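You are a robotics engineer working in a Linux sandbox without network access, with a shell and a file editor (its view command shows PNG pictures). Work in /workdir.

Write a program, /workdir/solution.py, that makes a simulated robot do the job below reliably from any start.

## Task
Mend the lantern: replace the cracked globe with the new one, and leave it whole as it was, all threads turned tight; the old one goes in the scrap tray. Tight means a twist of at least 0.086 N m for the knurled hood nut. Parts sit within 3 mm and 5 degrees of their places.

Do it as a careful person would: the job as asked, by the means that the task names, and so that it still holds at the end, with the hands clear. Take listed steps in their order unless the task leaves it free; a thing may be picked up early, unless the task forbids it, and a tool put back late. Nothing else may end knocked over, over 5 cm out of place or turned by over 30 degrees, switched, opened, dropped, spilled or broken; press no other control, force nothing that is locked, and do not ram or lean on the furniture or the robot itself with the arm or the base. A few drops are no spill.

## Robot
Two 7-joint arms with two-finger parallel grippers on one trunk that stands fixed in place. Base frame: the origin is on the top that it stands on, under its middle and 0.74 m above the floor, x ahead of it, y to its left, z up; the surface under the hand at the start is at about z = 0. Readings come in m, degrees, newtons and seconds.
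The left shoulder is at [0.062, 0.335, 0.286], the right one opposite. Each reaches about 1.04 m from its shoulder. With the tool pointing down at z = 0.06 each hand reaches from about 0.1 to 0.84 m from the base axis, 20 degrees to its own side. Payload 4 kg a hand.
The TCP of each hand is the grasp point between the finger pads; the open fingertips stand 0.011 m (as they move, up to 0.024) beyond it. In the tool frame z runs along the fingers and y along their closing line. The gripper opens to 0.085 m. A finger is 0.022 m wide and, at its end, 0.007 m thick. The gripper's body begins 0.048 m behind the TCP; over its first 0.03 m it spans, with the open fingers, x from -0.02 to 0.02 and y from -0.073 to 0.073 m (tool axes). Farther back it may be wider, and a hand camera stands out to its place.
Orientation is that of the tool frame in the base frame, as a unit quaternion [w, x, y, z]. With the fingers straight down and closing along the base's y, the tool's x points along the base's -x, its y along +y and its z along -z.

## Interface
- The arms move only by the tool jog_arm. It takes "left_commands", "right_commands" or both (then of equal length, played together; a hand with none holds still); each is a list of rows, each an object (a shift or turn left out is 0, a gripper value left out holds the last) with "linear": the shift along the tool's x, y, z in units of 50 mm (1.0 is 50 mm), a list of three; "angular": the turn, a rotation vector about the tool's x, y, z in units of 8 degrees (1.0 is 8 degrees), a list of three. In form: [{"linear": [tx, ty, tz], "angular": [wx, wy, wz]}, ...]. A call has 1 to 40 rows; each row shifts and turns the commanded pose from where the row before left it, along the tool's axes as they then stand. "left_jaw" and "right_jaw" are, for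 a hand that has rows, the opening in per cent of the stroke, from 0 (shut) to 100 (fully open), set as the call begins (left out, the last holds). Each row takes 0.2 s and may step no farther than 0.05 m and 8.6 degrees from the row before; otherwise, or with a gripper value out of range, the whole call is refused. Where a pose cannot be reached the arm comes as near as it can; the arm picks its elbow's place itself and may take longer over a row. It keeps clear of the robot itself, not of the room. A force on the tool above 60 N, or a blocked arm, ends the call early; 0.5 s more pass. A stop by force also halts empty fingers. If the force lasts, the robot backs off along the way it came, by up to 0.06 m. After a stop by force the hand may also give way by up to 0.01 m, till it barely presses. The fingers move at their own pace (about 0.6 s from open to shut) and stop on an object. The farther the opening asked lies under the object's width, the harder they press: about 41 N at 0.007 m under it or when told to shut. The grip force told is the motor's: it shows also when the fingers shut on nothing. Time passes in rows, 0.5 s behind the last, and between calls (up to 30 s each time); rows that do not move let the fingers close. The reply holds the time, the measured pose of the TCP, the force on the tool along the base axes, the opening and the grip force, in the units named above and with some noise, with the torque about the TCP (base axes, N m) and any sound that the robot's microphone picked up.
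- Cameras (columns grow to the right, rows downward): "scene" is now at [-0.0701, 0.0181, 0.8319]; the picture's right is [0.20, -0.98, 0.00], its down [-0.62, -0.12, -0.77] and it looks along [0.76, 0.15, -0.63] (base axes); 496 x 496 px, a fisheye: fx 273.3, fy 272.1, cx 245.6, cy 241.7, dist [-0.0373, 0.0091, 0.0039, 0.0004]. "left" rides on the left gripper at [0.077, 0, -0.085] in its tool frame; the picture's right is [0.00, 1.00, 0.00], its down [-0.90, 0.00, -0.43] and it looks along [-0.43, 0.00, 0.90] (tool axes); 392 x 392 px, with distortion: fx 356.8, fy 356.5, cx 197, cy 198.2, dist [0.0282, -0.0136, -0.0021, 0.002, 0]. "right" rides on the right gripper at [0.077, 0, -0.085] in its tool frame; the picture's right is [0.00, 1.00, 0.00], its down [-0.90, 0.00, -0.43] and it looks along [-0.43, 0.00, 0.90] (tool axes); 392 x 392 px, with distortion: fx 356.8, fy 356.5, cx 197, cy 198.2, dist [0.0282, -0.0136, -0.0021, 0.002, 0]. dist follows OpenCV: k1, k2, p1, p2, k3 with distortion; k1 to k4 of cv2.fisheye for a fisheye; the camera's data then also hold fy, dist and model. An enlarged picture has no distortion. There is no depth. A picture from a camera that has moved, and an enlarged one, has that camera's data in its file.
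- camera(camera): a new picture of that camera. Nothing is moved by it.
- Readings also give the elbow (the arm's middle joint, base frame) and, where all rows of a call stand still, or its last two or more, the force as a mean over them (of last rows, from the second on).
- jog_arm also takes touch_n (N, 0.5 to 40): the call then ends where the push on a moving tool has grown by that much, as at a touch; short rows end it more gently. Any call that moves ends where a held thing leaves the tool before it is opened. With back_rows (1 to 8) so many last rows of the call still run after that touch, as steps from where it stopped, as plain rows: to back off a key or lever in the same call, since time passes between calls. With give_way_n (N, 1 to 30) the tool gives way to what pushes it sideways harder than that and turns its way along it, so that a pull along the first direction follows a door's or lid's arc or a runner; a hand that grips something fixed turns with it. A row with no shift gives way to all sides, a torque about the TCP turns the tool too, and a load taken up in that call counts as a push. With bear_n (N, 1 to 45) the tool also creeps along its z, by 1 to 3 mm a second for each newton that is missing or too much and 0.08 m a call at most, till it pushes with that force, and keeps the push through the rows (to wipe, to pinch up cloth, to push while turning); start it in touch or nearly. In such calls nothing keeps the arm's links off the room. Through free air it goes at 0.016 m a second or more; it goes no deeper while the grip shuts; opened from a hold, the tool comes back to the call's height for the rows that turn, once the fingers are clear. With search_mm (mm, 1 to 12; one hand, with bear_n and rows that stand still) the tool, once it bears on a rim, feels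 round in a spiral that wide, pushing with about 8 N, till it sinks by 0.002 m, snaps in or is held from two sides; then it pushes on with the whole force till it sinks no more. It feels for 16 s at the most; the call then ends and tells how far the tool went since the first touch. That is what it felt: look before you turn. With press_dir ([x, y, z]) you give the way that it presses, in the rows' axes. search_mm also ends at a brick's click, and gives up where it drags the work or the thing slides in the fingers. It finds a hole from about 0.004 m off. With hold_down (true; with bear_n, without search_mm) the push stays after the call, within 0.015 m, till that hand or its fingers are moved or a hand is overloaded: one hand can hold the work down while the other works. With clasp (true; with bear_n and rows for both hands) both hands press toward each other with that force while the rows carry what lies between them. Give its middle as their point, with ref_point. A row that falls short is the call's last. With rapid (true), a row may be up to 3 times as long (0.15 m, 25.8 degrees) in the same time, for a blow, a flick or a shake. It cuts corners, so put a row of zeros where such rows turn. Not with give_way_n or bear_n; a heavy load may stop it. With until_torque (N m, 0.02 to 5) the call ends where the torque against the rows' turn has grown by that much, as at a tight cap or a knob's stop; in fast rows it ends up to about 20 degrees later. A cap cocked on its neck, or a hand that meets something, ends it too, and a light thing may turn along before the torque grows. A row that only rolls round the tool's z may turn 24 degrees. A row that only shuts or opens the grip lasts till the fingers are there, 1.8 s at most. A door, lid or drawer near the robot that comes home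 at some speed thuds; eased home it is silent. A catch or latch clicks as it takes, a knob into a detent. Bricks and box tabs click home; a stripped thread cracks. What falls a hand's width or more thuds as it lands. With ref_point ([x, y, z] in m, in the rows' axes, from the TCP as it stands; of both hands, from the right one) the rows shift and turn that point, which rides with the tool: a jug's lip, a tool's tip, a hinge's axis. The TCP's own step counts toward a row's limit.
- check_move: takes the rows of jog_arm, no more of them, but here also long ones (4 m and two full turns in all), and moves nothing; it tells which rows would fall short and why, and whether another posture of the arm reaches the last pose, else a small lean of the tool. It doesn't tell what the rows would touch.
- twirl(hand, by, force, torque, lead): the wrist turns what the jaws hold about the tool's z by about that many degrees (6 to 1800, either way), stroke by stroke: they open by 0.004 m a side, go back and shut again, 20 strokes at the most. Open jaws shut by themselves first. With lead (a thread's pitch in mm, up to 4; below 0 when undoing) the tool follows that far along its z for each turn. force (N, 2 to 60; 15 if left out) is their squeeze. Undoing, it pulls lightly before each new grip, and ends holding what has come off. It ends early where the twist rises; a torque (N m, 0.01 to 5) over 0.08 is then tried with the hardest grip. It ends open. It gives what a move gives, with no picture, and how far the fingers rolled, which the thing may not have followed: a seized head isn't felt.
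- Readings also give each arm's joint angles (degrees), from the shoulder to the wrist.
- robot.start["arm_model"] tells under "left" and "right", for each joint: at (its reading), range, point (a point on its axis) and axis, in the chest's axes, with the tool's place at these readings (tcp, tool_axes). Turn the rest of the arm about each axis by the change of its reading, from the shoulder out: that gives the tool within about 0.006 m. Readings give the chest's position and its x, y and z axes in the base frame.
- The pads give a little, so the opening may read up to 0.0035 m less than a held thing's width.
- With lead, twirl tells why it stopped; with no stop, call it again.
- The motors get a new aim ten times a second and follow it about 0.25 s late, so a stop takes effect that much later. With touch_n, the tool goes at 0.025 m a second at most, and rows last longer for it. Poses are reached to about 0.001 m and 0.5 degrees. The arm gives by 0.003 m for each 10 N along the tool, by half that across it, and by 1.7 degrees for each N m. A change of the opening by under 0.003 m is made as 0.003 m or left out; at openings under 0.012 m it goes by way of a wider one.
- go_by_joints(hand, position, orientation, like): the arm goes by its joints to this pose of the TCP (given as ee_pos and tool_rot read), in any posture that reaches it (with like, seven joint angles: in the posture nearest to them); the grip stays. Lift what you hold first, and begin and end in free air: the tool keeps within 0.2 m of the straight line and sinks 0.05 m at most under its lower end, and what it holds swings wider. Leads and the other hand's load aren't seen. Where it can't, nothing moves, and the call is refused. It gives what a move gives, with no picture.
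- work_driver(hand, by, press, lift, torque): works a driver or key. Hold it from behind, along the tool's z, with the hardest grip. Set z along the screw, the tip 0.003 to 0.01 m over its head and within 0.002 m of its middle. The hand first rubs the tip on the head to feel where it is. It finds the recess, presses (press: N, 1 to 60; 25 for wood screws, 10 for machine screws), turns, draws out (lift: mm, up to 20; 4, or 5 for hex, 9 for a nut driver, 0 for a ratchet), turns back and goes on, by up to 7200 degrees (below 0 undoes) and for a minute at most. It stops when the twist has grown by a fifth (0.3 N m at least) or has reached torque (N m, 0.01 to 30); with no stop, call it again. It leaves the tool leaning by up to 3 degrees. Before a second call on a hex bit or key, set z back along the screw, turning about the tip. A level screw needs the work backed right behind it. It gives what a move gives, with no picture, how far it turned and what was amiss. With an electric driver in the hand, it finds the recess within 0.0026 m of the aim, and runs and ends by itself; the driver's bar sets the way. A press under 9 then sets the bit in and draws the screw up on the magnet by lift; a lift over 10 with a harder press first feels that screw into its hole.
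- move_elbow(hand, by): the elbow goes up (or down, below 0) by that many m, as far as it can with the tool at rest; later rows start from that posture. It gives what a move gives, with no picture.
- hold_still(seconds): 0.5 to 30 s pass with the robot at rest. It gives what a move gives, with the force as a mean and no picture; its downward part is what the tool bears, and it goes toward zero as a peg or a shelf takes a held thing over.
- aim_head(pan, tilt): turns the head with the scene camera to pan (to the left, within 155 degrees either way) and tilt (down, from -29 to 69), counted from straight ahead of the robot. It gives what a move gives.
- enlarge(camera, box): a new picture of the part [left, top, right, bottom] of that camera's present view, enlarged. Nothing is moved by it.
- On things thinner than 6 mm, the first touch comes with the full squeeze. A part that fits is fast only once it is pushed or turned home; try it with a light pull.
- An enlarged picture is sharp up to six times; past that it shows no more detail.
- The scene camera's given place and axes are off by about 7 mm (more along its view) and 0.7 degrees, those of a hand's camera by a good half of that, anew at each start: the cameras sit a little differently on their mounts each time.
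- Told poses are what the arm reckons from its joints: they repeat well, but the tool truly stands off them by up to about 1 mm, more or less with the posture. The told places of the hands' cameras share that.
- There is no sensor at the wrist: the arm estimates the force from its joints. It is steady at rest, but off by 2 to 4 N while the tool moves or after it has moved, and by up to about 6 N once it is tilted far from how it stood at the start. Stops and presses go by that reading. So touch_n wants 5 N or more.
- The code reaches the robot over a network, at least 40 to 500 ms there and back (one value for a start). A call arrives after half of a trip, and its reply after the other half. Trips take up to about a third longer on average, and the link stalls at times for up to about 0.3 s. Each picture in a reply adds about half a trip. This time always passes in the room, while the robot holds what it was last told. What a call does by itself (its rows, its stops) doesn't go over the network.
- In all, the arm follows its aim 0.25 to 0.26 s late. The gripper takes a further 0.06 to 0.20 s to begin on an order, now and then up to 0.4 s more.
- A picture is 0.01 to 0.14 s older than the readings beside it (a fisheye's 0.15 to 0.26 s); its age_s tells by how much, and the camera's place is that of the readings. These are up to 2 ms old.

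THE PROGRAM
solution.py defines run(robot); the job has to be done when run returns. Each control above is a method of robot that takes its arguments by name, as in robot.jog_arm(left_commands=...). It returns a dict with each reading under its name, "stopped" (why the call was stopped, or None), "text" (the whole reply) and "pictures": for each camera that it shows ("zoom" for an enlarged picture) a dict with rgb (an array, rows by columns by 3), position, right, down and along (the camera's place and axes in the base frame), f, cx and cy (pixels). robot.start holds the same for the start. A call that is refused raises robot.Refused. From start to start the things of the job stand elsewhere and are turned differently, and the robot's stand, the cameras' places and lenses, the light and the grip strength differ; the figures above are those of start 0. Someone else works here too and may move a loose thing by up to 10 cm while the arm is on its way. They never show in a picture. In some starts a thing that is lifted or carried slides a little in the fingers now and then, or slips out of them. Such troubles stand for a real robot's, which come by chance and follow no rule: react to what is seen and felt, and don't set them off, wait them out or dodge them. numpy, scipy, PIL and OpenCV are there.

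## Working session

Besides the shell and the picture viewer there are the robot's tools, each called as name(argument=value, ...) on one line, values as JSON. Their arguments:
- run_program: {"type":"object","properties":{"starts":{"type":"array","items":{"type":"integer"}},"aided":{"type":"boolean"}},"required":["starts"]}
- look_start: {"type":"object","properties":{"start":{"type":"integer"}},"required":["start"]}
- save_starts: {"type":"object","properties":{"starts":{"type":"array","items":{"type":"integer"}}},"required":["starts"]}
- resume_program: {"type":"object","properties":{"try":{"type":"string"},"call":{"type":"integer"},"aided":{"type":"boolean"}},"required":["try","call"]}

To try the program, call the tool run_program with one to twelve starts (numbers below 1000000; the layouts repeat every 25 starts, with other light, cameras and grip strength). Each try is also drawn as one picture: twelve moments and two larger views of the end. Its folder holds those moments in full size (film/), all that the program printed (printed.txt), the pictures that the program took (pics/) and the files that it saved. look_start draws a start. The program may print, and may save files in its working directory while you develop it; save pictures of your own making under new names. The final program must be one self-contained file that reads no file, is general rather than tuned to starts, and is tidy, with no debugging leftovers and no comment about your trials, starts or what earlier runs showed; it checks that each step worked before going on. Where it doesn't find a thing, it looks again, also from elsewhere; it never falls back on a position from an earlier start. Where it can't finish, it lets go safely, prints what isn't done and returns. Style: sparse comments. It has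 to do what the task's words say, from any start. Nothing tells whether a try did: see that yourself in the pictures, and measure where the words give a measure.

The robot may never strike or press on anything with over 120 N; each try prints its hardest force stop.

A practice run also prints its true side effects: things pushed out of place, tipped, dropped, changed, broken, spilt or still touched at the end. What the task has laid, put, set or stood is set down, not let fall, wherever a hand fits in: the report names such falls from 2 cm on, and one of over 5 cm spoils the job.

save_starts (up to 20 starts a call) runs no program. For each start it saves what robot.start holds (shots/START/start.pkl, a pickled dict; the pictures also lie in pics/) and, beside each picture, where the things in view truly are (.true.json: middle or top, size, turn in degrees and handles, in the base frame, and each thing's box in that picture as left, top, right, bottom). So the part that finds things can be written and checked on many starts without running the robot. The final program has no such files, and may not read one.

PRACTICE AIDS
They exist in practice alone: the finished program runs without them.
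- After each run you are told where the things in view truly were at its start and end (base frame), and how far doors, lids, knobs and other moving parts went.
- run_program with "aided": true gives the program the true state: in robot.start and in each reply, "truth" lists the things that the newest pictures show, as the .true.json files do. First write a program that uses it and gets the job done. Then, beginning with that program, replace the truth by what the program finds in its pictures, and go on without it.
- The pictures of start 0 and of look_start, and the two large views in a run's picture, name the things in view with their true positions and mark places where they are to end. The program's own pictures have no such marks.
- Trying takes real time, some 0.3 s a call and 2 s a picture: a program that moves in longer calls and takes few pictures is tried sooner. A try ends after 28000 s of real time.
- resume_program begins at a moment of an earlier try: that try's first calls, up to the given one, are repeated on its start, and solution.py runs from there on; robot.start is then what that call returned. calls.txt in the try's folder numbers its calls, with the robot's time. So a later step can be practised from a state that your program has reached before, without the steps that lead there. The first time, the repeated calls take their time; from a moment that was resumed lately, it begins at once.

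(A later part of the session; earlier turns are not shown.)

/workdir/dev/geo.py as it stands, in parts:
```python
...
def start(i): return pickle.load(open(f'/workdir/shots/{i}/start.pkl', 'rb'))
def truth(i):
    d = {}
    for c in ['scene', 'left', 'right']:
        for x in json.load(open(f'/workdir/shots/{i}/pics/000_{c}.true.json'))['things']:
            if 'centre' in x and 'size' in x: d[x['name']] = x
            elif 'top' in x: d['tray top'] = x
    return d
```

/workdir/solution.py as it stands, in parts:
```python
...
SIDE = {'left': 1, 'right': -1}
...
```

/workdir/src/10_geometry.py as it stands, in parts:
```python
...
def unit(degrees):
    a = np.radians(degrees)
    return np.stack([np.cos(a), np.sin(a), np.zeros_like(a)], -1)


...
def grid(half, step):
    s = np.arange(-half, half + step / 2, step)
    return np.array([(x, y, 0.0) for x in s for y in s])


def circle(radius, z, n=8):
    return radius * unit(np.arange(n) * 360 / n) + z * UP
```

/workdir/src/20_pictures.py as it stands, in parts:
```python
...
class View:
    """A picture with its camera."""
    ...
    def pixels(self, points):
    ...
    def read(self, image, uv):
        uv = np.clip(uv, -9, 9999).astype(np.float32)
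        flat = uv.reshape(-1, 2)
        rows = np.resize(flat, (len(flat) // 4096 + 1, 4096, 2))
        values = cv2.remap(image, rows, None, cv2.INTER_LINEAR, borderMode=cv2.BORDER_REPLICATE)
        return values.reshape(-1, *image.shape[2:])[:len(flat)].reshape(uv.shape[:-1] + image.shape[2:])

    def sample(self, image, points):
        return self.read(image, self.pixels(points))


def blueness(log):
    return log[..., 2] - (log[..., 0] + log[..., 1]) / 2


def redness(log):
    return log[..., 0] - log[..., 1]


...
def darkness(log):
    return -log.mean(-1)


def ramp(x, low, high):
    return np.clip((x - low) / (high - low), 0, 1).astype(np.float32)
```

View /workdir/pics/m.png

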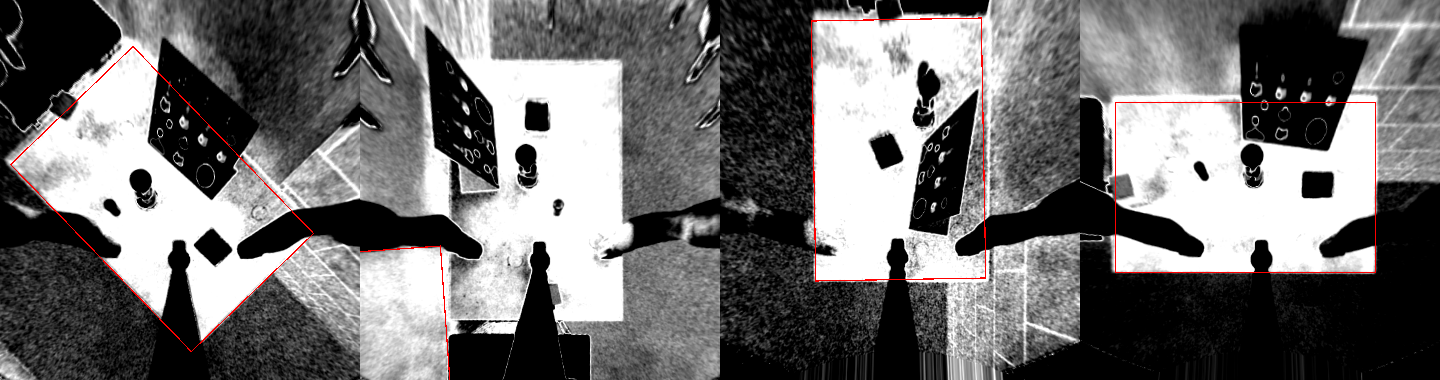

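```bash
cd /workdir; cat > src/30_survey.py <<'EOF'
# ---------------------------------------------------------------- the room, from the head camera

TABLE_SIZE = np.array([1.30, 0.85])
TRAY_SIZE = np.array([0.15, 0.12])
FEET = np.array([[0.062, 0.335, 0], [0.062, -0.335, 0], [0, 0, 0]])


class Frame:
    """A place on the table with a direction."""

    def __init__(self, middle, angle):
        self.middle, self.angle = at(middle, 0), angle
        self.axes = np.array([unit(angle), unit(angle + 90), UP])

    def local(self, points):
        return (points - self.middle) @ self.axes.T

    def world(self, points):
        return np.asarray(points) @ self.axes + self.middle

    def within(self, points, size):
        """How far inside a rectangle of that size the points lie."""
        return (size / 2 - np.abs(self.local(points)[..., :2])).min(-1)


def best_rectangle(value, allowed, around, reach, size, band, step, angles):
    """The rectangle that has most of value(points) just within its edge and least just outside."""
    s = np.arange(-reach, reach, step)
    plane = np.stack([*np.meshgrid(s, s), np.zeros((len(s), len(s)))], -1)
    boxes = [tuple(int(side / step / 2) * 2 + 1 for side in size + grow) for grow in (-2 * band, 0, 2 * band)]
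    areas = np.diff([np.prod(box) for box in boxes])
    best = (-np.inf, None)
    for angle in angles:
        points = Frame(around, angle).world(plane)
        image = value(points)
        sums = [cv2.boxFilter(image, -1, box, normalize=False, borderType=cv2.BORDER_REPLICATE) for box in boxes]
        score = (sums[1] - sums[0]) / areas[0] - (sums[2] - sums[1]) / areas[1] - ~allowed(points, angle)
        i = np.unravel_index(score.argmax(), score.shape)
        if score[i] > best[0]:
            best = (score[i], Frame(points[i], angle))
    return best


def best_pattern(view, pattern, places, angles):
    """Where a pattern of (image, weight, points) fits best."""
    best = (-np.inf, None)
    for angle in angles if len(places) else ():
        turn = Frame((0, 0), angle)
        anchors = places - turn.world(pattern[0][2].mean(0)) * [1, 1, 0]
        score = sum(weight * view.sample(image, anchors[:, None] + turn.world(points)).mean(1)
                    for image, weight, points in pattern)
        if score.max() > best[0]:
            best = (score.max(), Frame(anchors[score.argmax()], angle))
    return best


def table_tint(view):
    """The picture's colours as measured against the table top in front of the robot."""
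    return view.log - np.median(view.sample(view.log, grid(0.16, 0.01) + [0.2, 0, 0]), 0).astype(np.float32)


def off_table(tint):
    return ramp(np.hypot(blueness(tint), 0.5 * redness(tint)), 0.02, 0.08)


def find_table(view):
    top = 1 - off_table(table_tint(view))

    def value(points):
        return view.sample(top, points)

    def carries_robot(middles, angle):
        turn = Frame((0, 0), angle)
        return np.all([turn.within(foot - middles, TABLE_SIZE) > 0.01 for foot in FEET], 0)

    _, rough = best_rectangle(value, carries_robot, (0.3, 0), 1.1, TABLE_SIZE, 0.09, 0.015, range(0, 180, 3))
    return best_rectangle(value, carries_robot, rough.middle, 0.75, TABLE_SIZE, 0.03, 0.005,
                          rough.angle + np.arange(-4, 5))


def table_places(table, step, border=0.0):
    u, v = (np.arange(border - side / 2, side / 2 - border, step) for side in TABLE_SIZE)
    return table.world(np.stack([*np.meshgrid(u, v), np.zeros((len(v), len(u)))], -1).reshape(-1, 3))


def on_page(points):
    """From across and up the leaflet's sloping page to the leaflet's frame."""
    u, v = np.asarray(points, float)[:, :2].T
    return np.stack([u, 0.5 * v - 0.0965, 0.866 * v], -1)


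def colour_maps(view):
    tint = table_tint(view)
    red = ramp(redness(tint), 0.25, 0.5)
    return red, ramp(darkness(tint), 0.45, 0.9) * (1 - red), ramp(blueness(tint), 0.02, 0.08) * ramp(darkness(tint), 0.5, 0.2)


def find_leaflet(view, table):
    red, dark, paper = colour_maps(view)
    disc = [0.125, 0.066, 0]
    margin = [(u, v) for u in np.linspace(-0.19, 0.19, 9) for v in (0.285,)] + [(u, v) for u in (-0.195, -0.095, 0.04, 0.195) for v in (0.06, 0.1, 0.2)]
    beyond = [(u, -0.025) for u in np.linspace(-0.2, 0.2, 9)]
    pattern = [(red, 1, on_page(circle(0.026, 0) + disc)), (dark, 1, on_page(circle(0.048, 0) + disc)),
               (red, 1, on_page([(-0.028, 0.108), (0.154, 0.234), (-0.16, 0.022)])),
               (dark, 1, on_page([(-0.03, 0.024), (-0.155, 0.163)])),
               (paper, 2, on_page(margin)), (paper, -1, on_page(beyond))]
    places = table_places(table, 0.005)
    places = places[view.sample(red, places + 0.057 * UP) > 0.3]
    score, leaflet = best_pattern(view, pattern, places, range(0, 360, 3))
    return score / 6, leaflet


def find_lantern(view, table):
    red, dark, _ = colour_maps(view)
    tint = table_tint(view)
    green = ramp(-redness(tint), 0.04, 0.1) * ramp(darkness(tint), 0.2, 0.4)
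    front = unit(np.linspace(-50, 50, 5))
    pattern = [(red, 2, circle(0.034, 0.147, 12)), (red, -1, circle(0.056, 0.143, 12)),
               (dark, 1, 0.053 * front + 0.007 * UP), (green, 1, 0.046 * front + 0.035 * UP)]
    places = table_places(table, 0.004)
    places = places[view.sample(red, places + 0.147 * UP) > 0.1]
    score, lantern = best_pattern(view, pattern, places, range(90, 271, 15))
    return score / 4, lantern


def find_tray(view, table):
    tint = table_tint(view)
    steel = ramp(blueness(tint), 0.03, 0.1) * ramp(darkness(tint), -0.2, 0.2)

    def value(points):
        return view.sample(steel, points + 0.02 * UP)

    def free(middles, angle):
        apart = np.linalg.norm(middles[..., None, :] - FEET, axis=-1).min(-1) > 0.11
        return apart & (table.within(middles, TABLE_SIZE) > 0.04)

    return best_rectangle(value, free, table.middle, 0.8, TRAY_SIZE, 0.025, 0.005, range(0, 180, 6))


EOF
cat > dev/t_table.py <<'EOF'
import sys, pickle, glob, time, re
sys.path.insert(0,'/workdir/dev'); import geo
exec(''.join(open(f).read() for f in sorted(glob.glob('/workdir/src/[123]*.py'))))
for f in sorted(sum([glob.glob(g) for g in sys.argv[1:]],[])):
    d=pickle.load(open(f,'rb')); v=View([p for p in d['pics'] if p.get('model')=='fisheye'][0]); t0=time.time()
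    s=int(re.search(r'start(\d+)',f).group(1)); tr=dict(geo.truth(s%25)); tr.update(d['truth'])
    sc,T=find_table(v)
    o=f'{s:4d} T {sc:.2f} {T.middle[:2].round(2)} {T.angle}'
    for n,fn,per in (('lantern leaflet',find_leaflet,360),('lantern hood',find_lantern,0),('scrap tray',find_tray,180)):
        sc,F=fn(v,T); o+=f' | {n[-5:]} {sc:.2f}'
        if n in tr:
            o+=f" {((F.middle-tr[n]['centre'])[:2]*1000).round().astype(int)}"
            if per: o+=f" {(F.angle-tr[n]['yaw']+per/2)%per-per/2:.0f}"
    print(o, round(time.time()-t0,1))
EOF
python3 dev/t_table.py 'runs/01[25]_start*/survey.pkl'
```

```text
   1 T 0.32 [ 0.27 -0.01] 90 | aflet 0.75 [ 4 10] -4 |  hood 0.86 [8 7] |  tray 0.73 [ 5 10] 0 2.8
  11 T 0.35 [0.31 0.03] 90 | aflet 0.77 [-13   5] 5 |  hood 0.85 [-15  -6] |  tray 0.80 2.8
  12 T 0.40 [ 0.54 -0.02] -1 | aflet 0.72 [-12   2] -4 |  hood 0.74 [-5 -7] |  tray 0.71 2.9
  18 T 0.30 [0.38 0.09] 90 | aflet 0.79 [11 15] -4 |  hood 0.82 [11 11] |  tray 0.79 [15 15] 0 2.9
   2 T 0.17 [ 0.32 -0.02] 6 | aflet 0.70 [0 6] 1 |  hood 0.82 [-9  8] |  tray 0.60 2.8
  20 T 0.31 [ 0.54 -0.02] 0 | aflet 0.77 [ 0 -2] -2 |  hood 0.77 [-7 -3] |  tray 0.74 2.7
  21 T 0.30 [0.36 0.02] 0 | aflet 0.71 [-6  5] -4 |  hood 0.80 [-2 11] |  tray 0.64 2.6
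  22 T 0.30 [0.56 0.  ] 1 | aflet 0.78 [ 2 13] 0 |  hood 0.78 [15  5] |  tray 0.78 [17  8] -1 2.7
  23 T 0.27 [0.37 0.02] -1 | aflet 0.77 [ 1 -8] -2 |  hood 0.86 [ 1 -4] |  tray 0.62 [-5 -5] 0 2.7
   5 T 0.35 [ 0.55 -0.01] 1 | aflet 0.72 [ 0 12] 0 |  hood 0.80 [3 8] |  tray 0.76 [5 5] 0 2.6
   6 T 0.19 [0.31 0.09] 44 | aflet 0.79 [10  7] 0 |  hood 0.85 [11  7] |  tray 0.84 2.6
   7 T 0.37 [ 0.54 -0.03] 0 | aflet 0.78 [-4 -2] -3 |  hood 0.77 [ 0 -2] |  tray 0.75 [5 0] 0 2.5
   0 T 0.32 [0.37 0.07] 90 | aflet 0.80 |  hood 0.83 [10 -9] |  tray 0.86 [  5 -10] 0 2.9
  21 T 0.30 [0.36 0.02] 0 | aflet 0.74 [-6  5] -4 |  hood 0.83 [ 2 11] |  tray 0.63 2.9
  22 T 0.30 [0.56 0.01] 1 | aflet 0.81 [ 2 13] 0 |  hood 0.78 [14  6] |  tray 0.79 [19 11] -1 2.7
```

```bash
cd /workdir; python3 - <<'EOF'
s=open('src/30_survey.py').read()
s=s.replace("top = 1 - off_table(table_tint(view))","tint = table_tint(view)\n    top = 1 - ramp(np.abs(blueness(tint)) + 0.15 * darkness(tint), -0.05, 0.2)")
s=s.replace("""    margin = [(u, v) for u in np.linspace(-0.19, 0.19, 9) for v in (0.285,)] + [(u, v) for u in (-0.195, -0.095, 0.04, 0.195) for v in (0.06, 0.1, 0.2)]
    beyond = [(u, -0.025) for u in np.linspace(-0.2, 0.2, 9)]
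""","""    margin = list(itertools.product((-0.203, -0.095, 0.04, 0.203), (0.008, 0.06, 0.1, 0.2, 0.295)))
    beyond = [(u, -0.01) for u in np.linspace(-0.2, 0.2, 9)] + list(itertools.product((-0.222, 0.222), (0.01, 0.04)))
""").replace("(paper, -1, on_page(beyond))","(paper, -2, on_page(beyond))").replace("range(0, 360, 3))\n    return score / 6","range(0, 360, 2))\n    return score / 6")
open('src/30_survey.py','w').write(s)
EOF
python3 dev/t_table.py 'runs/01[25]_start*/survey.pkl' | cut -c1-62
```

```text
   1 T 0.27 [ 0.28 -0.01] 90 | aflet 0.75 [ 2 11] -3 |  hood 0
  11 T 0.25 [0.31 0.03] 90 | aflet 0.77 [-17  -1] -2 |  hood 0
  12 T 0.24 [ 0.54 -0.02] -1 | aflet 0.67 [-15   6] -2 |  hood
  18 T 0.24 [0.39 0.1 ] 90 | aflet 0.76 [ 9 11] -3 |  hood 0.8
   2 T 0.23 [0.35 0.02] 0 | aflet 0.66 [-14   3] 1 |  hood 0.8
  20 T 0.26 [ 0.54 -0.02] 0 | aflet 0.69 [-12   1] -3 |  hood 
  21 T 0.22 [0.36 0.03] 0 | aflet 0.66 [-2 10] 1 |  hood 0.80 
  22 T 0.22 [ 0.56 -0.  ] 1 | aflet 0.71 [ 0 11] -1 |  hood 0.
  23 T 0.25 [0.37 0.01] -1 | aflet 0.69 [ 1 -8] -2 |  hood 0.8
   5 T 0.28 [ 0.55 -0.01] 1 | aflet 0.66 [-1 10] -1 |  hood 0.
   6 T 0.16 [0.32 0.1 ] 45 | aflet 0.75 [7 8] 0 |  hood 0.85 [
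   7 T 0.28 [ 0.54 -0.03] 0 | aflet 0.71 [-7 -2] -1 |  hood 0.
   0 T 0.23 [0.37 0.08] 90 | aflet 0.78 |  hood 0.83 [11 -7] |
  21 T 0.24 [0.36 0.02] 0 | aflet 0.65 [0 6] 3 |  hood 0.83 [ 
  22 T 0.21 [0.56 0.  ] 1 | aflet 0.71 [16 11] -1 |  hood 0.77
```

```bash
cd /workdir; cat src/[123]*.py > solution.py; cat >> solution.py <<'EOF'
import pickle
def tool(turn, lean=0):
    return Rotation.from_euler('ZY', [turn, -lean], degrees=True).as_matrix() @ np.diag([1., -1, -1])
def posture(h, inward, j2, j4, j6):
    a = np.radians(np.cumsum([j2, j4, j6])); L = np.array([0.4208, 0.3143, 0.3095])
    az = -SIDE[h] * inward; r = L @ np.sin(a)
    p = np.array([0.062 + r * np.cos(np.radians(az)), 0.335 * SIDE[h] + r * np.sin(np.radians(az)), 0.286 + L @ np.cos(a)])
    q = Rotation.from_matrix(tool(az, 180 - j2 - j4 - j6)).as_quat()
    return dict(hand=h, position=list(p), orientation=list(q[[3, 0, 1, 2]]), like=[inward, j2, 0, j4, 0, j6, 0])
def run(robot):
    for h in SIDE:
        o = robot.go_by_joints(**posture(h, 12, -5, 35, 100))
    robot.aim_head(pan=0, tilt=62)
    pics = []; tr = {}
    def keep(o, k):
        pics.append(o['pictures'][k])
        for t in o['truth']:
            if 'centre' in t and 'size' in t: tr[t['name']] = t
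    keep(robot.camera(camera='scene'), 'scene')
    v = View(pics[0]); _, table = find_table(v)
    for u, w in itertools.product((-0.42, 0, 0.42), (-0.2, 0.2)):
        uv = v.pixels(table.world(grid(0.24, 0.24) + [u, w, 0.03]))
        c, r = (uv.min(0) + uv.max(0)) / 2, np.ptp(uv, axis=0).max() / 2
        keep(robot.enlarge(camera='scene', box=[int(x) for x in np.clip([*(c - r), *(c + r)], 0, 496)]), 'zoom')
    pickle.dump(dict(pics=pics, truth=tr), open('survey.pkl', 'wb'))
EOF
```

```text
(no output)
```

run_program(starts=[101,102,103,107,108,110,112,113,116,118,121,122], aided=true)

```text
start 101: the program ran to its end; ended at 23 s after 10 calls; force stops 0; side effects: none; picture: runs/016_start101/film.png
truly, at the start (base frame, m): lantern burner middle [0.239, 0.01, 0.089], turned -88.0 degrees; new globe middle [0.19, 0.368, 0.033], turned 32.0 degrees; globe guard middle [0.239, 0.01, 0.11], turned -88.0 degrees; lantern hood middle [0.239, 0.01, 0.155], turned -88.0 degrees; knurled hood nut middle [0.239, 0.01, 0.175], turned -88.0 degrees; scrap tray top [0.26, -0.37, 0.004], turned -90.0 degrees; lantern leaflet middle [0.503, -0.171, 0.133], turned -95.0 degrees; scrap tray middle [0.26, -0.37, 0.013], turned -90.0 degrees
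truly, at the end (base frame, m): lantern burner middle [0.239, 0.01, 0.089], turned -88.0 degrees; new globe middle [0.19, 0.368, 0.033], turned 32.0 degrees; globe guard middle [0.239, 0.01, 0.11], turned -88.0 degrees; lantern hood middle [0.239, 0.01, 0.155], turned -88.0 degrees; knurled hood nut middle [0.239, 0.01, 0.175], turned -88.0 degrees; scrap tray top [0.26, -0.37, 0.004], turned -90.0 degrees

start 102: the program ran to its end; ended at 20 s after 10 calls; force stops 0; side effects: none; picture: runs/016_start102/film.png
truly, at the start (base frame, m): lantern burner middle [0.417, 0.054, 0.089], turned 44.0 degrees; new globe middle [0.254, -0.088, 0.033], turned -116.0 degrees; globe guard middle [0.417, 0.054, 0.11], turned 44.0 degrees; lantern hood middle [0.417, 0.054, 0.155], turned 44.0 degrees; knurled hood nut middle [0.417, 0.054, 0.175], turned 44.0 degrees; cracked globe middle [0.417, 0.054, 0.109], turned 44.0 degrees; scrap tray top [0.72, 0.01, 0.004], turned 0.0 degrees; lantern leaflet middle [0.563, 0.312, 0.133], turned 5.0 degrees
truly, at the end (base frame, m): lantern burner middle [0.417, 0.054, 0.089], turned 44.0 degrees; new globe middle [0.254, -0.088, 0.033], turned -116.0 degrees; globe guard middle [0.417, 0.054, 0.11], turned 44.0 degrees; lantern hood middle [0.417, 0.054, 0.155], turned 44.0 degrees; knurled hood nut middle [0.417, 0.054, 0.175], turned 44.0 degrees; cracked globe middle [0.417, 0.054, 0.109], turned 44.0 degrees; scrap tray top [0.72, 0.01, 0.004], turned 0.0 degrees

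start 103: the program ran to its end; ended at 19 s after 10 calls; force stops 0; side effects: none; picture: runs/016_start103/film.png
truly, at the start (base frame, m): lantern burner middle [0.469, 0.013, 0.089], turned 177.0 degrees; new globe middle [0.616, 0.099, 0.033], turned -96.0 degrees; globe guard middle [0.469, 0.013, 0.11], turned 177.0 degrees; lantern hood middle [0.469, 0.013, 0.155], turned 177.0 degrees; knurled hood nut middle [0.469, 0.013, 0.175], turned 177.0 degrees; cracked globe middle [0.469, 0.013, 0.109], turned 177.0 degrees; scrap tray top [0.18, -0.01, 0.004], turned -180.0 degrees; lantern leaflet middle [0.573, -0.249, 0.133], turned 179.0 degrees
truly, at the end (base frame, m): lantern burner middle [0.469, 0.013, 0.089], turned 177.0 degrees; new globe middle [0.616, 0.099, 0.033], turned -96.0 degrees; globe guard middle [0.469, 0.013, 0.11], turned 177.0 degrees; lantern hood middle [0.469, 0.013, 0.155], turned 177.0 degrees; knurled hood nut middle [0.469, 0.013, 0.175], turned 177.0 degrees; cracked globe middle [0.469, 0.013, 0.109], turned 177.0 degrees; scrap tray top [0.18, -0.01, 0.004], turned -180.0 degrees

start 107: the program ran to its end; ended at 19 s after 10 calls; force stops 0; side effects: none; picture: runs/016_start107/film.png
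truly, at the start (base frame, m): lantern burner middle [0.558, -0.001, 0.089], turned -162.0 degrees; new globe middle [0.904, -0.097, 0.033], turned 170.0 degrees; globe guard middle [0.558, -0.001, 0.11], turned -162.0 degrees; lantern hood middle [0.558, -0.001, 0.155], turned -162.0 degrees; knurled hood nut middle [0.558, -0.001, 0.175], turned -162.0 degrees; cracked globe middle [0.558, -0.001, 0.109], turned -162.0 degrees; scrap tray top [0.18, -0.01, 0.004], turned -180.0 degrees; lantern leaflet middle [0.485, -0.243, 0.133], turned -171.0 degrees
truly, at the end (base frame, m): lantern burner middle [0.558, -0.001, 0.089], turned -162.0 degrees; new globe middle [0.904, -0.097, 0.033], turned 170.0 degrees; globe guard middle [0.558, -0.001, 0.11], turned -162.0 degrees; lantern hood middle [0.558, -0.001, 0.155], turned -162.0 degrees; knurled hood nut middle [0.558, -0.001, 0.175], turned -162.0 degrees; cracked globe middle [0.558, -0.001, 0.109], turned -162.0 degrees; scrap tray top [0.18, -0.01, 0.004], turned -180.0 degrees

start 108: the program ran to its end; ended at 22 s after 10 calls; force stops 0; side effects: none; picture: runs/016_start108/film.png
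truly, at the start (base frame, m): lantern burner middle [0.683, 0.056, 0.089], turned -172.0 degrees; new globe middle [0.876, 0.07, 0.033], turned 134.0 degrees; globe guard middle [0.683, 0.056, 0.11], turned -172.0 degrees; lantern hood middle [0.683, 0.056, 0.155], turned -172.0 degrees; knurled hood nut middle [0.683, 0.056, 0.175], turned -172.0 degrees; cracked globe middle [0.683, 0.056, 0.109], turned -172.0 degrees; scrap tray top [0.23, -0.01, 0.004], turned -180.0 degrees; lantern leaflet middle [0.504, -0.278, 0.133], turned 164.0 degrees; scrap tray middle [0.23, -0.01, 0.013], turned -180.0 degrees
truly, at the end (base frame, m): lantern burner middle [0.683, 0.056, 0.089], turned -172.0 degrees; new globe middle [0.876, 0.07, 0.033], turned 134.0 degrees; globe guard middle [0.683, 0.056, 0.11], turned -172.0 degrees; lantern hood middle [0.683, 0.056, 0.155], turned -172.0 degrees; knurled hood nut middle [0.683, 0.056, 0.175], turned -172.0 degrees; cracked globe middle [0.683, 0.056, 0.109], turned -172.0 degrees; scrap tray top [0.23, -0.01, 0.004], turned -180.0 degrees

start 110: the program ran to its end; ended at 25 s after 10 calls; force stops 0; side effects: none; picture: runs/016_start110/film.png
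truly, at the start (base frame, m): lantern burner middle [0.503, 0.06, 0.089], turned 138.0 degrees; new globe middle [0.892, 0.014, 0.033], turned -104.0 degrees; globe guard middle [0.503, 0.06, 0.11], turned 138.0 degrees; lantern hood middle [0.503, 0.06, 0.155], turned 138.0 degrees; knurled hood nut middle [0.503, 0.06, 0.175], turned 138.0 degrees; cracked globe middle [0.503, 0.06, 0.109], turned 138.0 degrees; scrap tray top [0.18, -0.01, 0.004], turned -180.0 degrees; lantern leaflet middle [0.526, -0.194, 0.133], turned -174.0 degrees
truly, at the end (base frame, m): lantern burner middle [0.503, 0.06, 0.089], turned 138.0 degrees; new globe middle [0.892, 0.014, 0.033], turned -104.0 degrees; globe guard middle [0.503, 0.06, 0.11], turned 138.0 degrees; lantern hood middle [0.503, 0.06, 0.155], turned 138.0 degrees; knurled hood nut middle [0.503, 0.06, 0.175], turned 138.0 degrees; cracked globe middle [0.503, 0.06, 0.109], turned 138.0 degrees; scrap tray top [0.18, -0.01, 0.004], turned -180.0 degrees

start 112: the program ran to its end; ended at 19 s after 10 calls; force stops 0; side effects: none; picture: runs/016_start112/film.png
truly, at the start (base frame, m): lantern burner middle [0.682, 0.144, 0.089], turned -143.0 degrees; new globe middle [0.928, -0.041, 0.033], turned -84.0 degrees; globe guard middle [0.682, 0.144, 0.11], turned -143.0 degrees; lantern hood middle [0.682, 0.144, 0.155], turned -143.0 degrees; knurled hood nut middle [0.682, 0.144, 0.175], turned -143.0 degrees; cracked globe middle [0.682, 0.144, 0.109], turned -143.0 degrees; scrap tray top [0.18, -0.01, 0.004], turned -180.0 degrees; lantern leaflet middle [0.507, -0.27, 0.133], turned 178.0 degrees; scrap tray middle [0.18, -0.01, 0.013], turned -180.0 degrees
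truly, at the end (base frame, m): lantern burner middle [0.682, 0.144, 0.089], turned -143.0 degrees; new globe middle [0.928, -0.041, 0.033], turned -84.0 degrees; globe guard middle [0.682, 0.144, 0.11], turned -143.0 degrees; lantern hood middle [0.682, 0.144, 0.155], turned -143.0 degrees; knurled hood nut middle [0.682, 0.144, 0.175], turned -143.0 degrees; cracked globe middle [0.682, 0.144, 0.109], turned -143.0 degrees; scrap tray top [0.18, -0.01, 0.004], turned -180.0 degrees

start 113: the program ran to its end; ended at 20 s after 10 calls; force stops 0; side effects: none; picture: runs/016_start113/film.png
truly, at the start (base frame, m): lantern burner middle [0.222, 0.032, 0.089], turned -164.0 degrees; new globe middle [0.262, 0.358, 0.033], turned -108.0 degrees; globe guard middle [0.222, 0.032, 0.11], turned -164.0 degrees; lantern hood middle [0.222, 0.032, 0.155], turned -164.0 degrees; knurled hood nut middle [0.222, 0.032, 0.175], turned -164.0 degrees; cracked globe middle [0.222, 0.032, 0.109], turned -164.0 degrees; scrap tray top [0.31, -0.32, 0.004], turned -90.0 degrees; lantern leaflet middle [0.519, -0.091, 0.133], turned -88.0 degrees; scrap tray middle [0.31, -0.32, 0.013], turned -90.0 degrees
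truly, at the end (base frame, m): lantern burner middle [0.222, 0.032, 0.089], turned -164.0 degrees; new globe middle [0.262, 0.358, 0.033], turned -108.0 degrees; globe guard middle [0.222, 0.032, 0.11], turned -164.0 degrees; lantern hood middle [0.222, 0.032, 0.155], turned -164.0 degrees; knurled hood nut middle [0.222, 0.032, 0.175], turned -164.0 degrees; cracked globe middle [0.222, 0.032, 0.109], turned -164.0 degrees; scrap tray top [0.31, -0.32, 0.004], turned -90.0 degrees

start 116: the program ran to its end; ended at 19 s after 10 calls; force stops 0; side effects: none; picture: runs/016_start116/film.png
truly, at the start (base frame, m): lantern burner middle [0.177, 0.166, 0.089], turned -99.0 degrees; new globe middle [0.336, 0.355, 0.033], turned -132.0 degrees; globe guard middle [0.177, 0.166, 0.11], turned -99.0 degrees; lantern hood middle [0.177, 0.166, 0.155], turned -99.0 degrees; knurled hood nut middle [0.177, 0.166, 0.175], turned -99.0 degrees; cracked globe middle [0.177, 0.166, 0.109], turned -99.0 degrees; scrap tray top [0.36, -0.27, 0.004], turned -90.0 degrees; starch caddy lid middle [0.31, 0.613, 0.094], turned to -0.0 degrees (shut 0.0, open 105.0); starch caddy middle [0.31, 0.61, 0.045], turned -167.0 degrees; lantern leaflet middle [0.627, -0.126, 0.133], turned -100.0 degrees; scrap tray middle [0.36, -0.27, 0.013], turned -90.0 degrees
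truly, at the end (base frame, m): lantern burner middle [0.177, 0.166, 0.089], turned -99.0 degrees; new globe middle [0.336, 0.355, 0.033], turned -132.0 degrees; globe guard middle [0.177, 0.166, 0.11], turned -99.0 degrees; lantern hood middle [0.177, 0.166, 0.155], turned -99.0 degrees; knurled hood nut middle [0.177, 0.166, 0.175], turned -99.0 degrees; scrap tray top [0.36, -0.27, 0.004], turned -90.0 degrees
truly, parts that move: starch caddy lid turns from 0 (shut) to 105 (open) degrees: -0 at the start, -0 to -0 on the way, -0 at the end

start 118: the program ran to its end; ended at 19 s after 10 calls; force stops 0; side effects: none; picture: runs/016_start118/film.png
truly, at the start (base frame, m): lantern burner middle [0.29, 0.238, 0.089], turned -69.0 degrees; new globe middle [0.405, 0.36, 0.033], turned 171.0 degrees; globe guard middle [0.29, 0.238, 0.11], turned -69.0 degrees; lantern hood middle [0.29, 0.238, 0.155], turned -69.0 degrees; knurled hood nut middle [0.29, 0.238, 0.175], turned -69.0 degrees; cracked globe middle [0.29, 0.238, 0.109], turned -69.0 degrees; scrap tray top [0.36, -0.27, 0.004], turned -90.0 degrees; starch caddy lid middle [0.31, 0.613, 0.094], turned to -0.0 degrees (shut 0.0, open 105.0); lantern leaflet middle [0.644, -0.103, 0.133], turned -89.0 degrees; starch caddy middle [0.31, 0.61, 0.045], turned -167.0 degrees; scrap tray middle [0.36, -0.27, 0.013], turned -90.0 degrees
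truly, at the end (base frame, m): lantern burner middle [0.29, 0.238, 0.089], turned -69.0 degrees; new globe middle [0.405, 0.36, 0.033], turned 171.0 degrees; globe guard middle [0.29, 0.238, 0.11], turned -69.0 degrees; lantern hood middle [0.29, 0.238, 0.155], turned -69.0 degrees; knurled hood nut middle [0.29, 0.238, 0.175], turned -69.0 degrees; cracked globe middle [0.29, 0.238, 0.109], turned -69.0 degrees; scrap tray top [0.36, -0.27, 0.004], turned -90.0 degrees
truly, parts that move: starch caddy lid turns from 0 (shut) to 105 (open) degrees: -0 at the start, -0 to -0 on the way, -0 at the end

start 121: the program ran to its end; ended at 24 s after 10 calls; force stops 0; side effects: none; picture: runs/016_start121/film.png
truly, at the start (base frame, m): lantern burner middle [0.393, -0.091, 0.089], turned 22.0 degrees; new globe middle [0.067, 0.133, 0.033], turned -51.0 degrees; globe guard middle [0.393, -0.091, 0.11], turned 22.0 degrees; lantern hood middle [0.393, -0.091, 0.155], turned 22.0 degrees; knurled hood nut middle [0.393, -0.091, 0.175], turned 22.0 degrees; cracked globe middle [0.393, -0.091, 0.109], turned 22.0 degrees; scrap tray top [0.72, 0.01, 0.004], turned 0.0 degrees; lantern leaflet middle [0.422, 0.307, 0.133], turned -5.0 degrees
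truly, at the end (base frame, m): lantern burner middle [0.393, -0.091, 0.089], turned 22.0 degrees; new globe middle [0.067, 0.133, 0.033], turned -51.0 degrees; globe guard middle [0.393, -0.091, 0.11], turned 22.0 degrees; lantern hood middle [0.393, -0.091, 0.155], turned 22.0 degrees; knurled hood nut middle [0.393, -0.091, 0.175], turned 22.0 degrees; cracked globe middle [0.393, -0.091, 0.109], turned 22.0 degrees; scrap tray top [0.72, 0.01, 0.004], turned 0.0 degrees

start 122: the program ran to its end; ended at 24 s after 10 calls; force stops 0; side effects: none; picture: runs/016_start122/film.png
truly, at the start (base frame, m): lantern burner middle [0.681, -0.123, 0.089], turned -158.0 degrees; new globe middle [0.858, -0.113, 0.033], turned 124.0 degrees; globe guard middle [0.681, -0.123, 0.11], turned -158.0 degrees; lantern hood middle [0.681, -0.123, 0.155], turned -158.0 degrees; knurled hood nut middle [0.681, -0.123, 0.175], turned -158.0 degrees; cracked globe middle [0.681, -0.123, 0.109], turned -158.0 degrees; scrap tray top [0.516, 0.056, 0.004], turned 25.0 degrees; lantern leaflet middle [0.337, -0.181, 0.133], turned 171.0 degrees; scrap tray middle [0.516, 0.056, 0.013], turned 25.0 degrees
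truly, at the end (base frame, m): lantern burner middle [0.681, -0.123, 0.089], turned -158.0 degrees; new globe middle [0.858, -0.113, 0.033], turned 124.0 degrees; globe guard middle [0.681, -0.123, 0.11], turned -158.0 degrees; lantern hood middle [0.681, -0.123, 0.155], turned -158.0 degrees; knurled hood nut middle [0.681, -0.123, 0.175], turned -158.0 degrees; cracked globe middle [0.681, -0.123, 0.109], turned -158.0 degrees; scrap tray top [0.516, 0.056, 0.004], turned 25.0 degrees
```

```bash
cd /workdir; ls src; python3 dev/t_table.py 'runs/016_start*/survey.pkl'
cat > dev/t_map.py <<'EOF'
import sys, pickle, glob, time, re
sys.path.insert(0,'/workdir/dev'); import geo
exec(''.join(open(f).read() for f in sorted(glob.glob('/workdir/src/[123]*.py'))))
from PIL import Image
cols=[]
for f in sorted(glob.glob('runs/016_start*/survey.pkl')):
    d=pickle.load(open(f,'rb')); s=int(re.search(r'start(\d+)',f).group(1)); P=np.array(geo.truth(s%25)['new globe']['centre'])
    vs=[View(p) for p in d['pics'][1:]]; v=min(vs,key=lambda v:np.abs(v.pixels(P)-248).max())
    c=v.pixels(P); b=blueness(v.log); b=b-np.median(b)
    g=np.repeat(np.clip((0.3+b*3)*255,0,255).astype(np.uint8)[...,None],3,2)
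    cols.append(np.vstack([cv2.resize(cv2.getRectSubPix(a,(110,110),tuple(map(float,c))),(150,150)) for a in (v.pic['rgb'],g)]))
Image.fromarray(np.hstack(cols)).save('pics/m.png')
EOF
python3 dev/t_map.py && echo ok
```

```text
10_geometry.py
20_pictures.py
30_survey.py
 101 T 0.27 [ 0.28 -0.02] 90 | aflet 0.74 [7 1] -3 |  hood 0.85 [9 1] |  tray 0.80 [10  0] 0 3.1
 102 T 0.22 [0.35 0.02] 0 | aflet 0.69 [-24   8] 1 |  hood 0.80 [-17  10] |  tray 0.60 2.8
 103 T 0.23 [ 0.51 -0.04] -1 | aflet 0.67 [-18  -8] -1 |  hood 0.82 [-19  -8] |  tray 0.74 2.6
 107 T 0.29 [ 0.54 -0.01] 0 | aflet 0.73 [-12  13] -1 |  hood 0.75 [-3  6] |  tray 0.76 [ 5 10] 0 2.7
 108 T 0.16 [ 0.63 -0.01] 0 | aflet 0.62 [4 3] 0 |  hood 0.84 [18  2] |  tray 0.84 2.8
 110 T 0.24 [ 0.54 -0.02] 0 | aflet 0.74 [-5 -6] 0 |  hood 0.90 [ 4 -9] |  tray 0.78 2.7
 112 T 0.25 [ 0.55 -0.03] 0 | aflet 0.66 [ 8 -7] -2 |  hood 0.80 [ 3 -7] |  tray 0.73 2.8
 113 T 0.24 [0.3  0.06] 91 | aflet 0.76 [-6  8] -2 |  hood 0.98 [-4 12] |  tray 0.82 3.0
 116 T 0.23 [0.36 0.08] 90 | aflet 0.74 [ -4 -10] -2 |  hood 0.93 [0 1] |  tray 0.82 2.9
 118 T 0.23 [0.37 0.06] 90 | aflet 0.74 [ -6 -14] -3 |  hood 0.83 [ -8 -16] |  tray 0.81 [  0 -20] 0 3.1
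 121 T 0.27 [0.36 0.01] 0 | aflet 0.73 [-2 -2] -3 |  hood 0.87 [-3  5] |  tray 0.68 2.9
 122 T 0.27 [ 0.54 -0.03] -1 | aflet 0.67 [-4 -9] 1 |  hood 0.78 [ -5 -10] |  tray 0.78 [  3 -14] -1 2.7
ok
```

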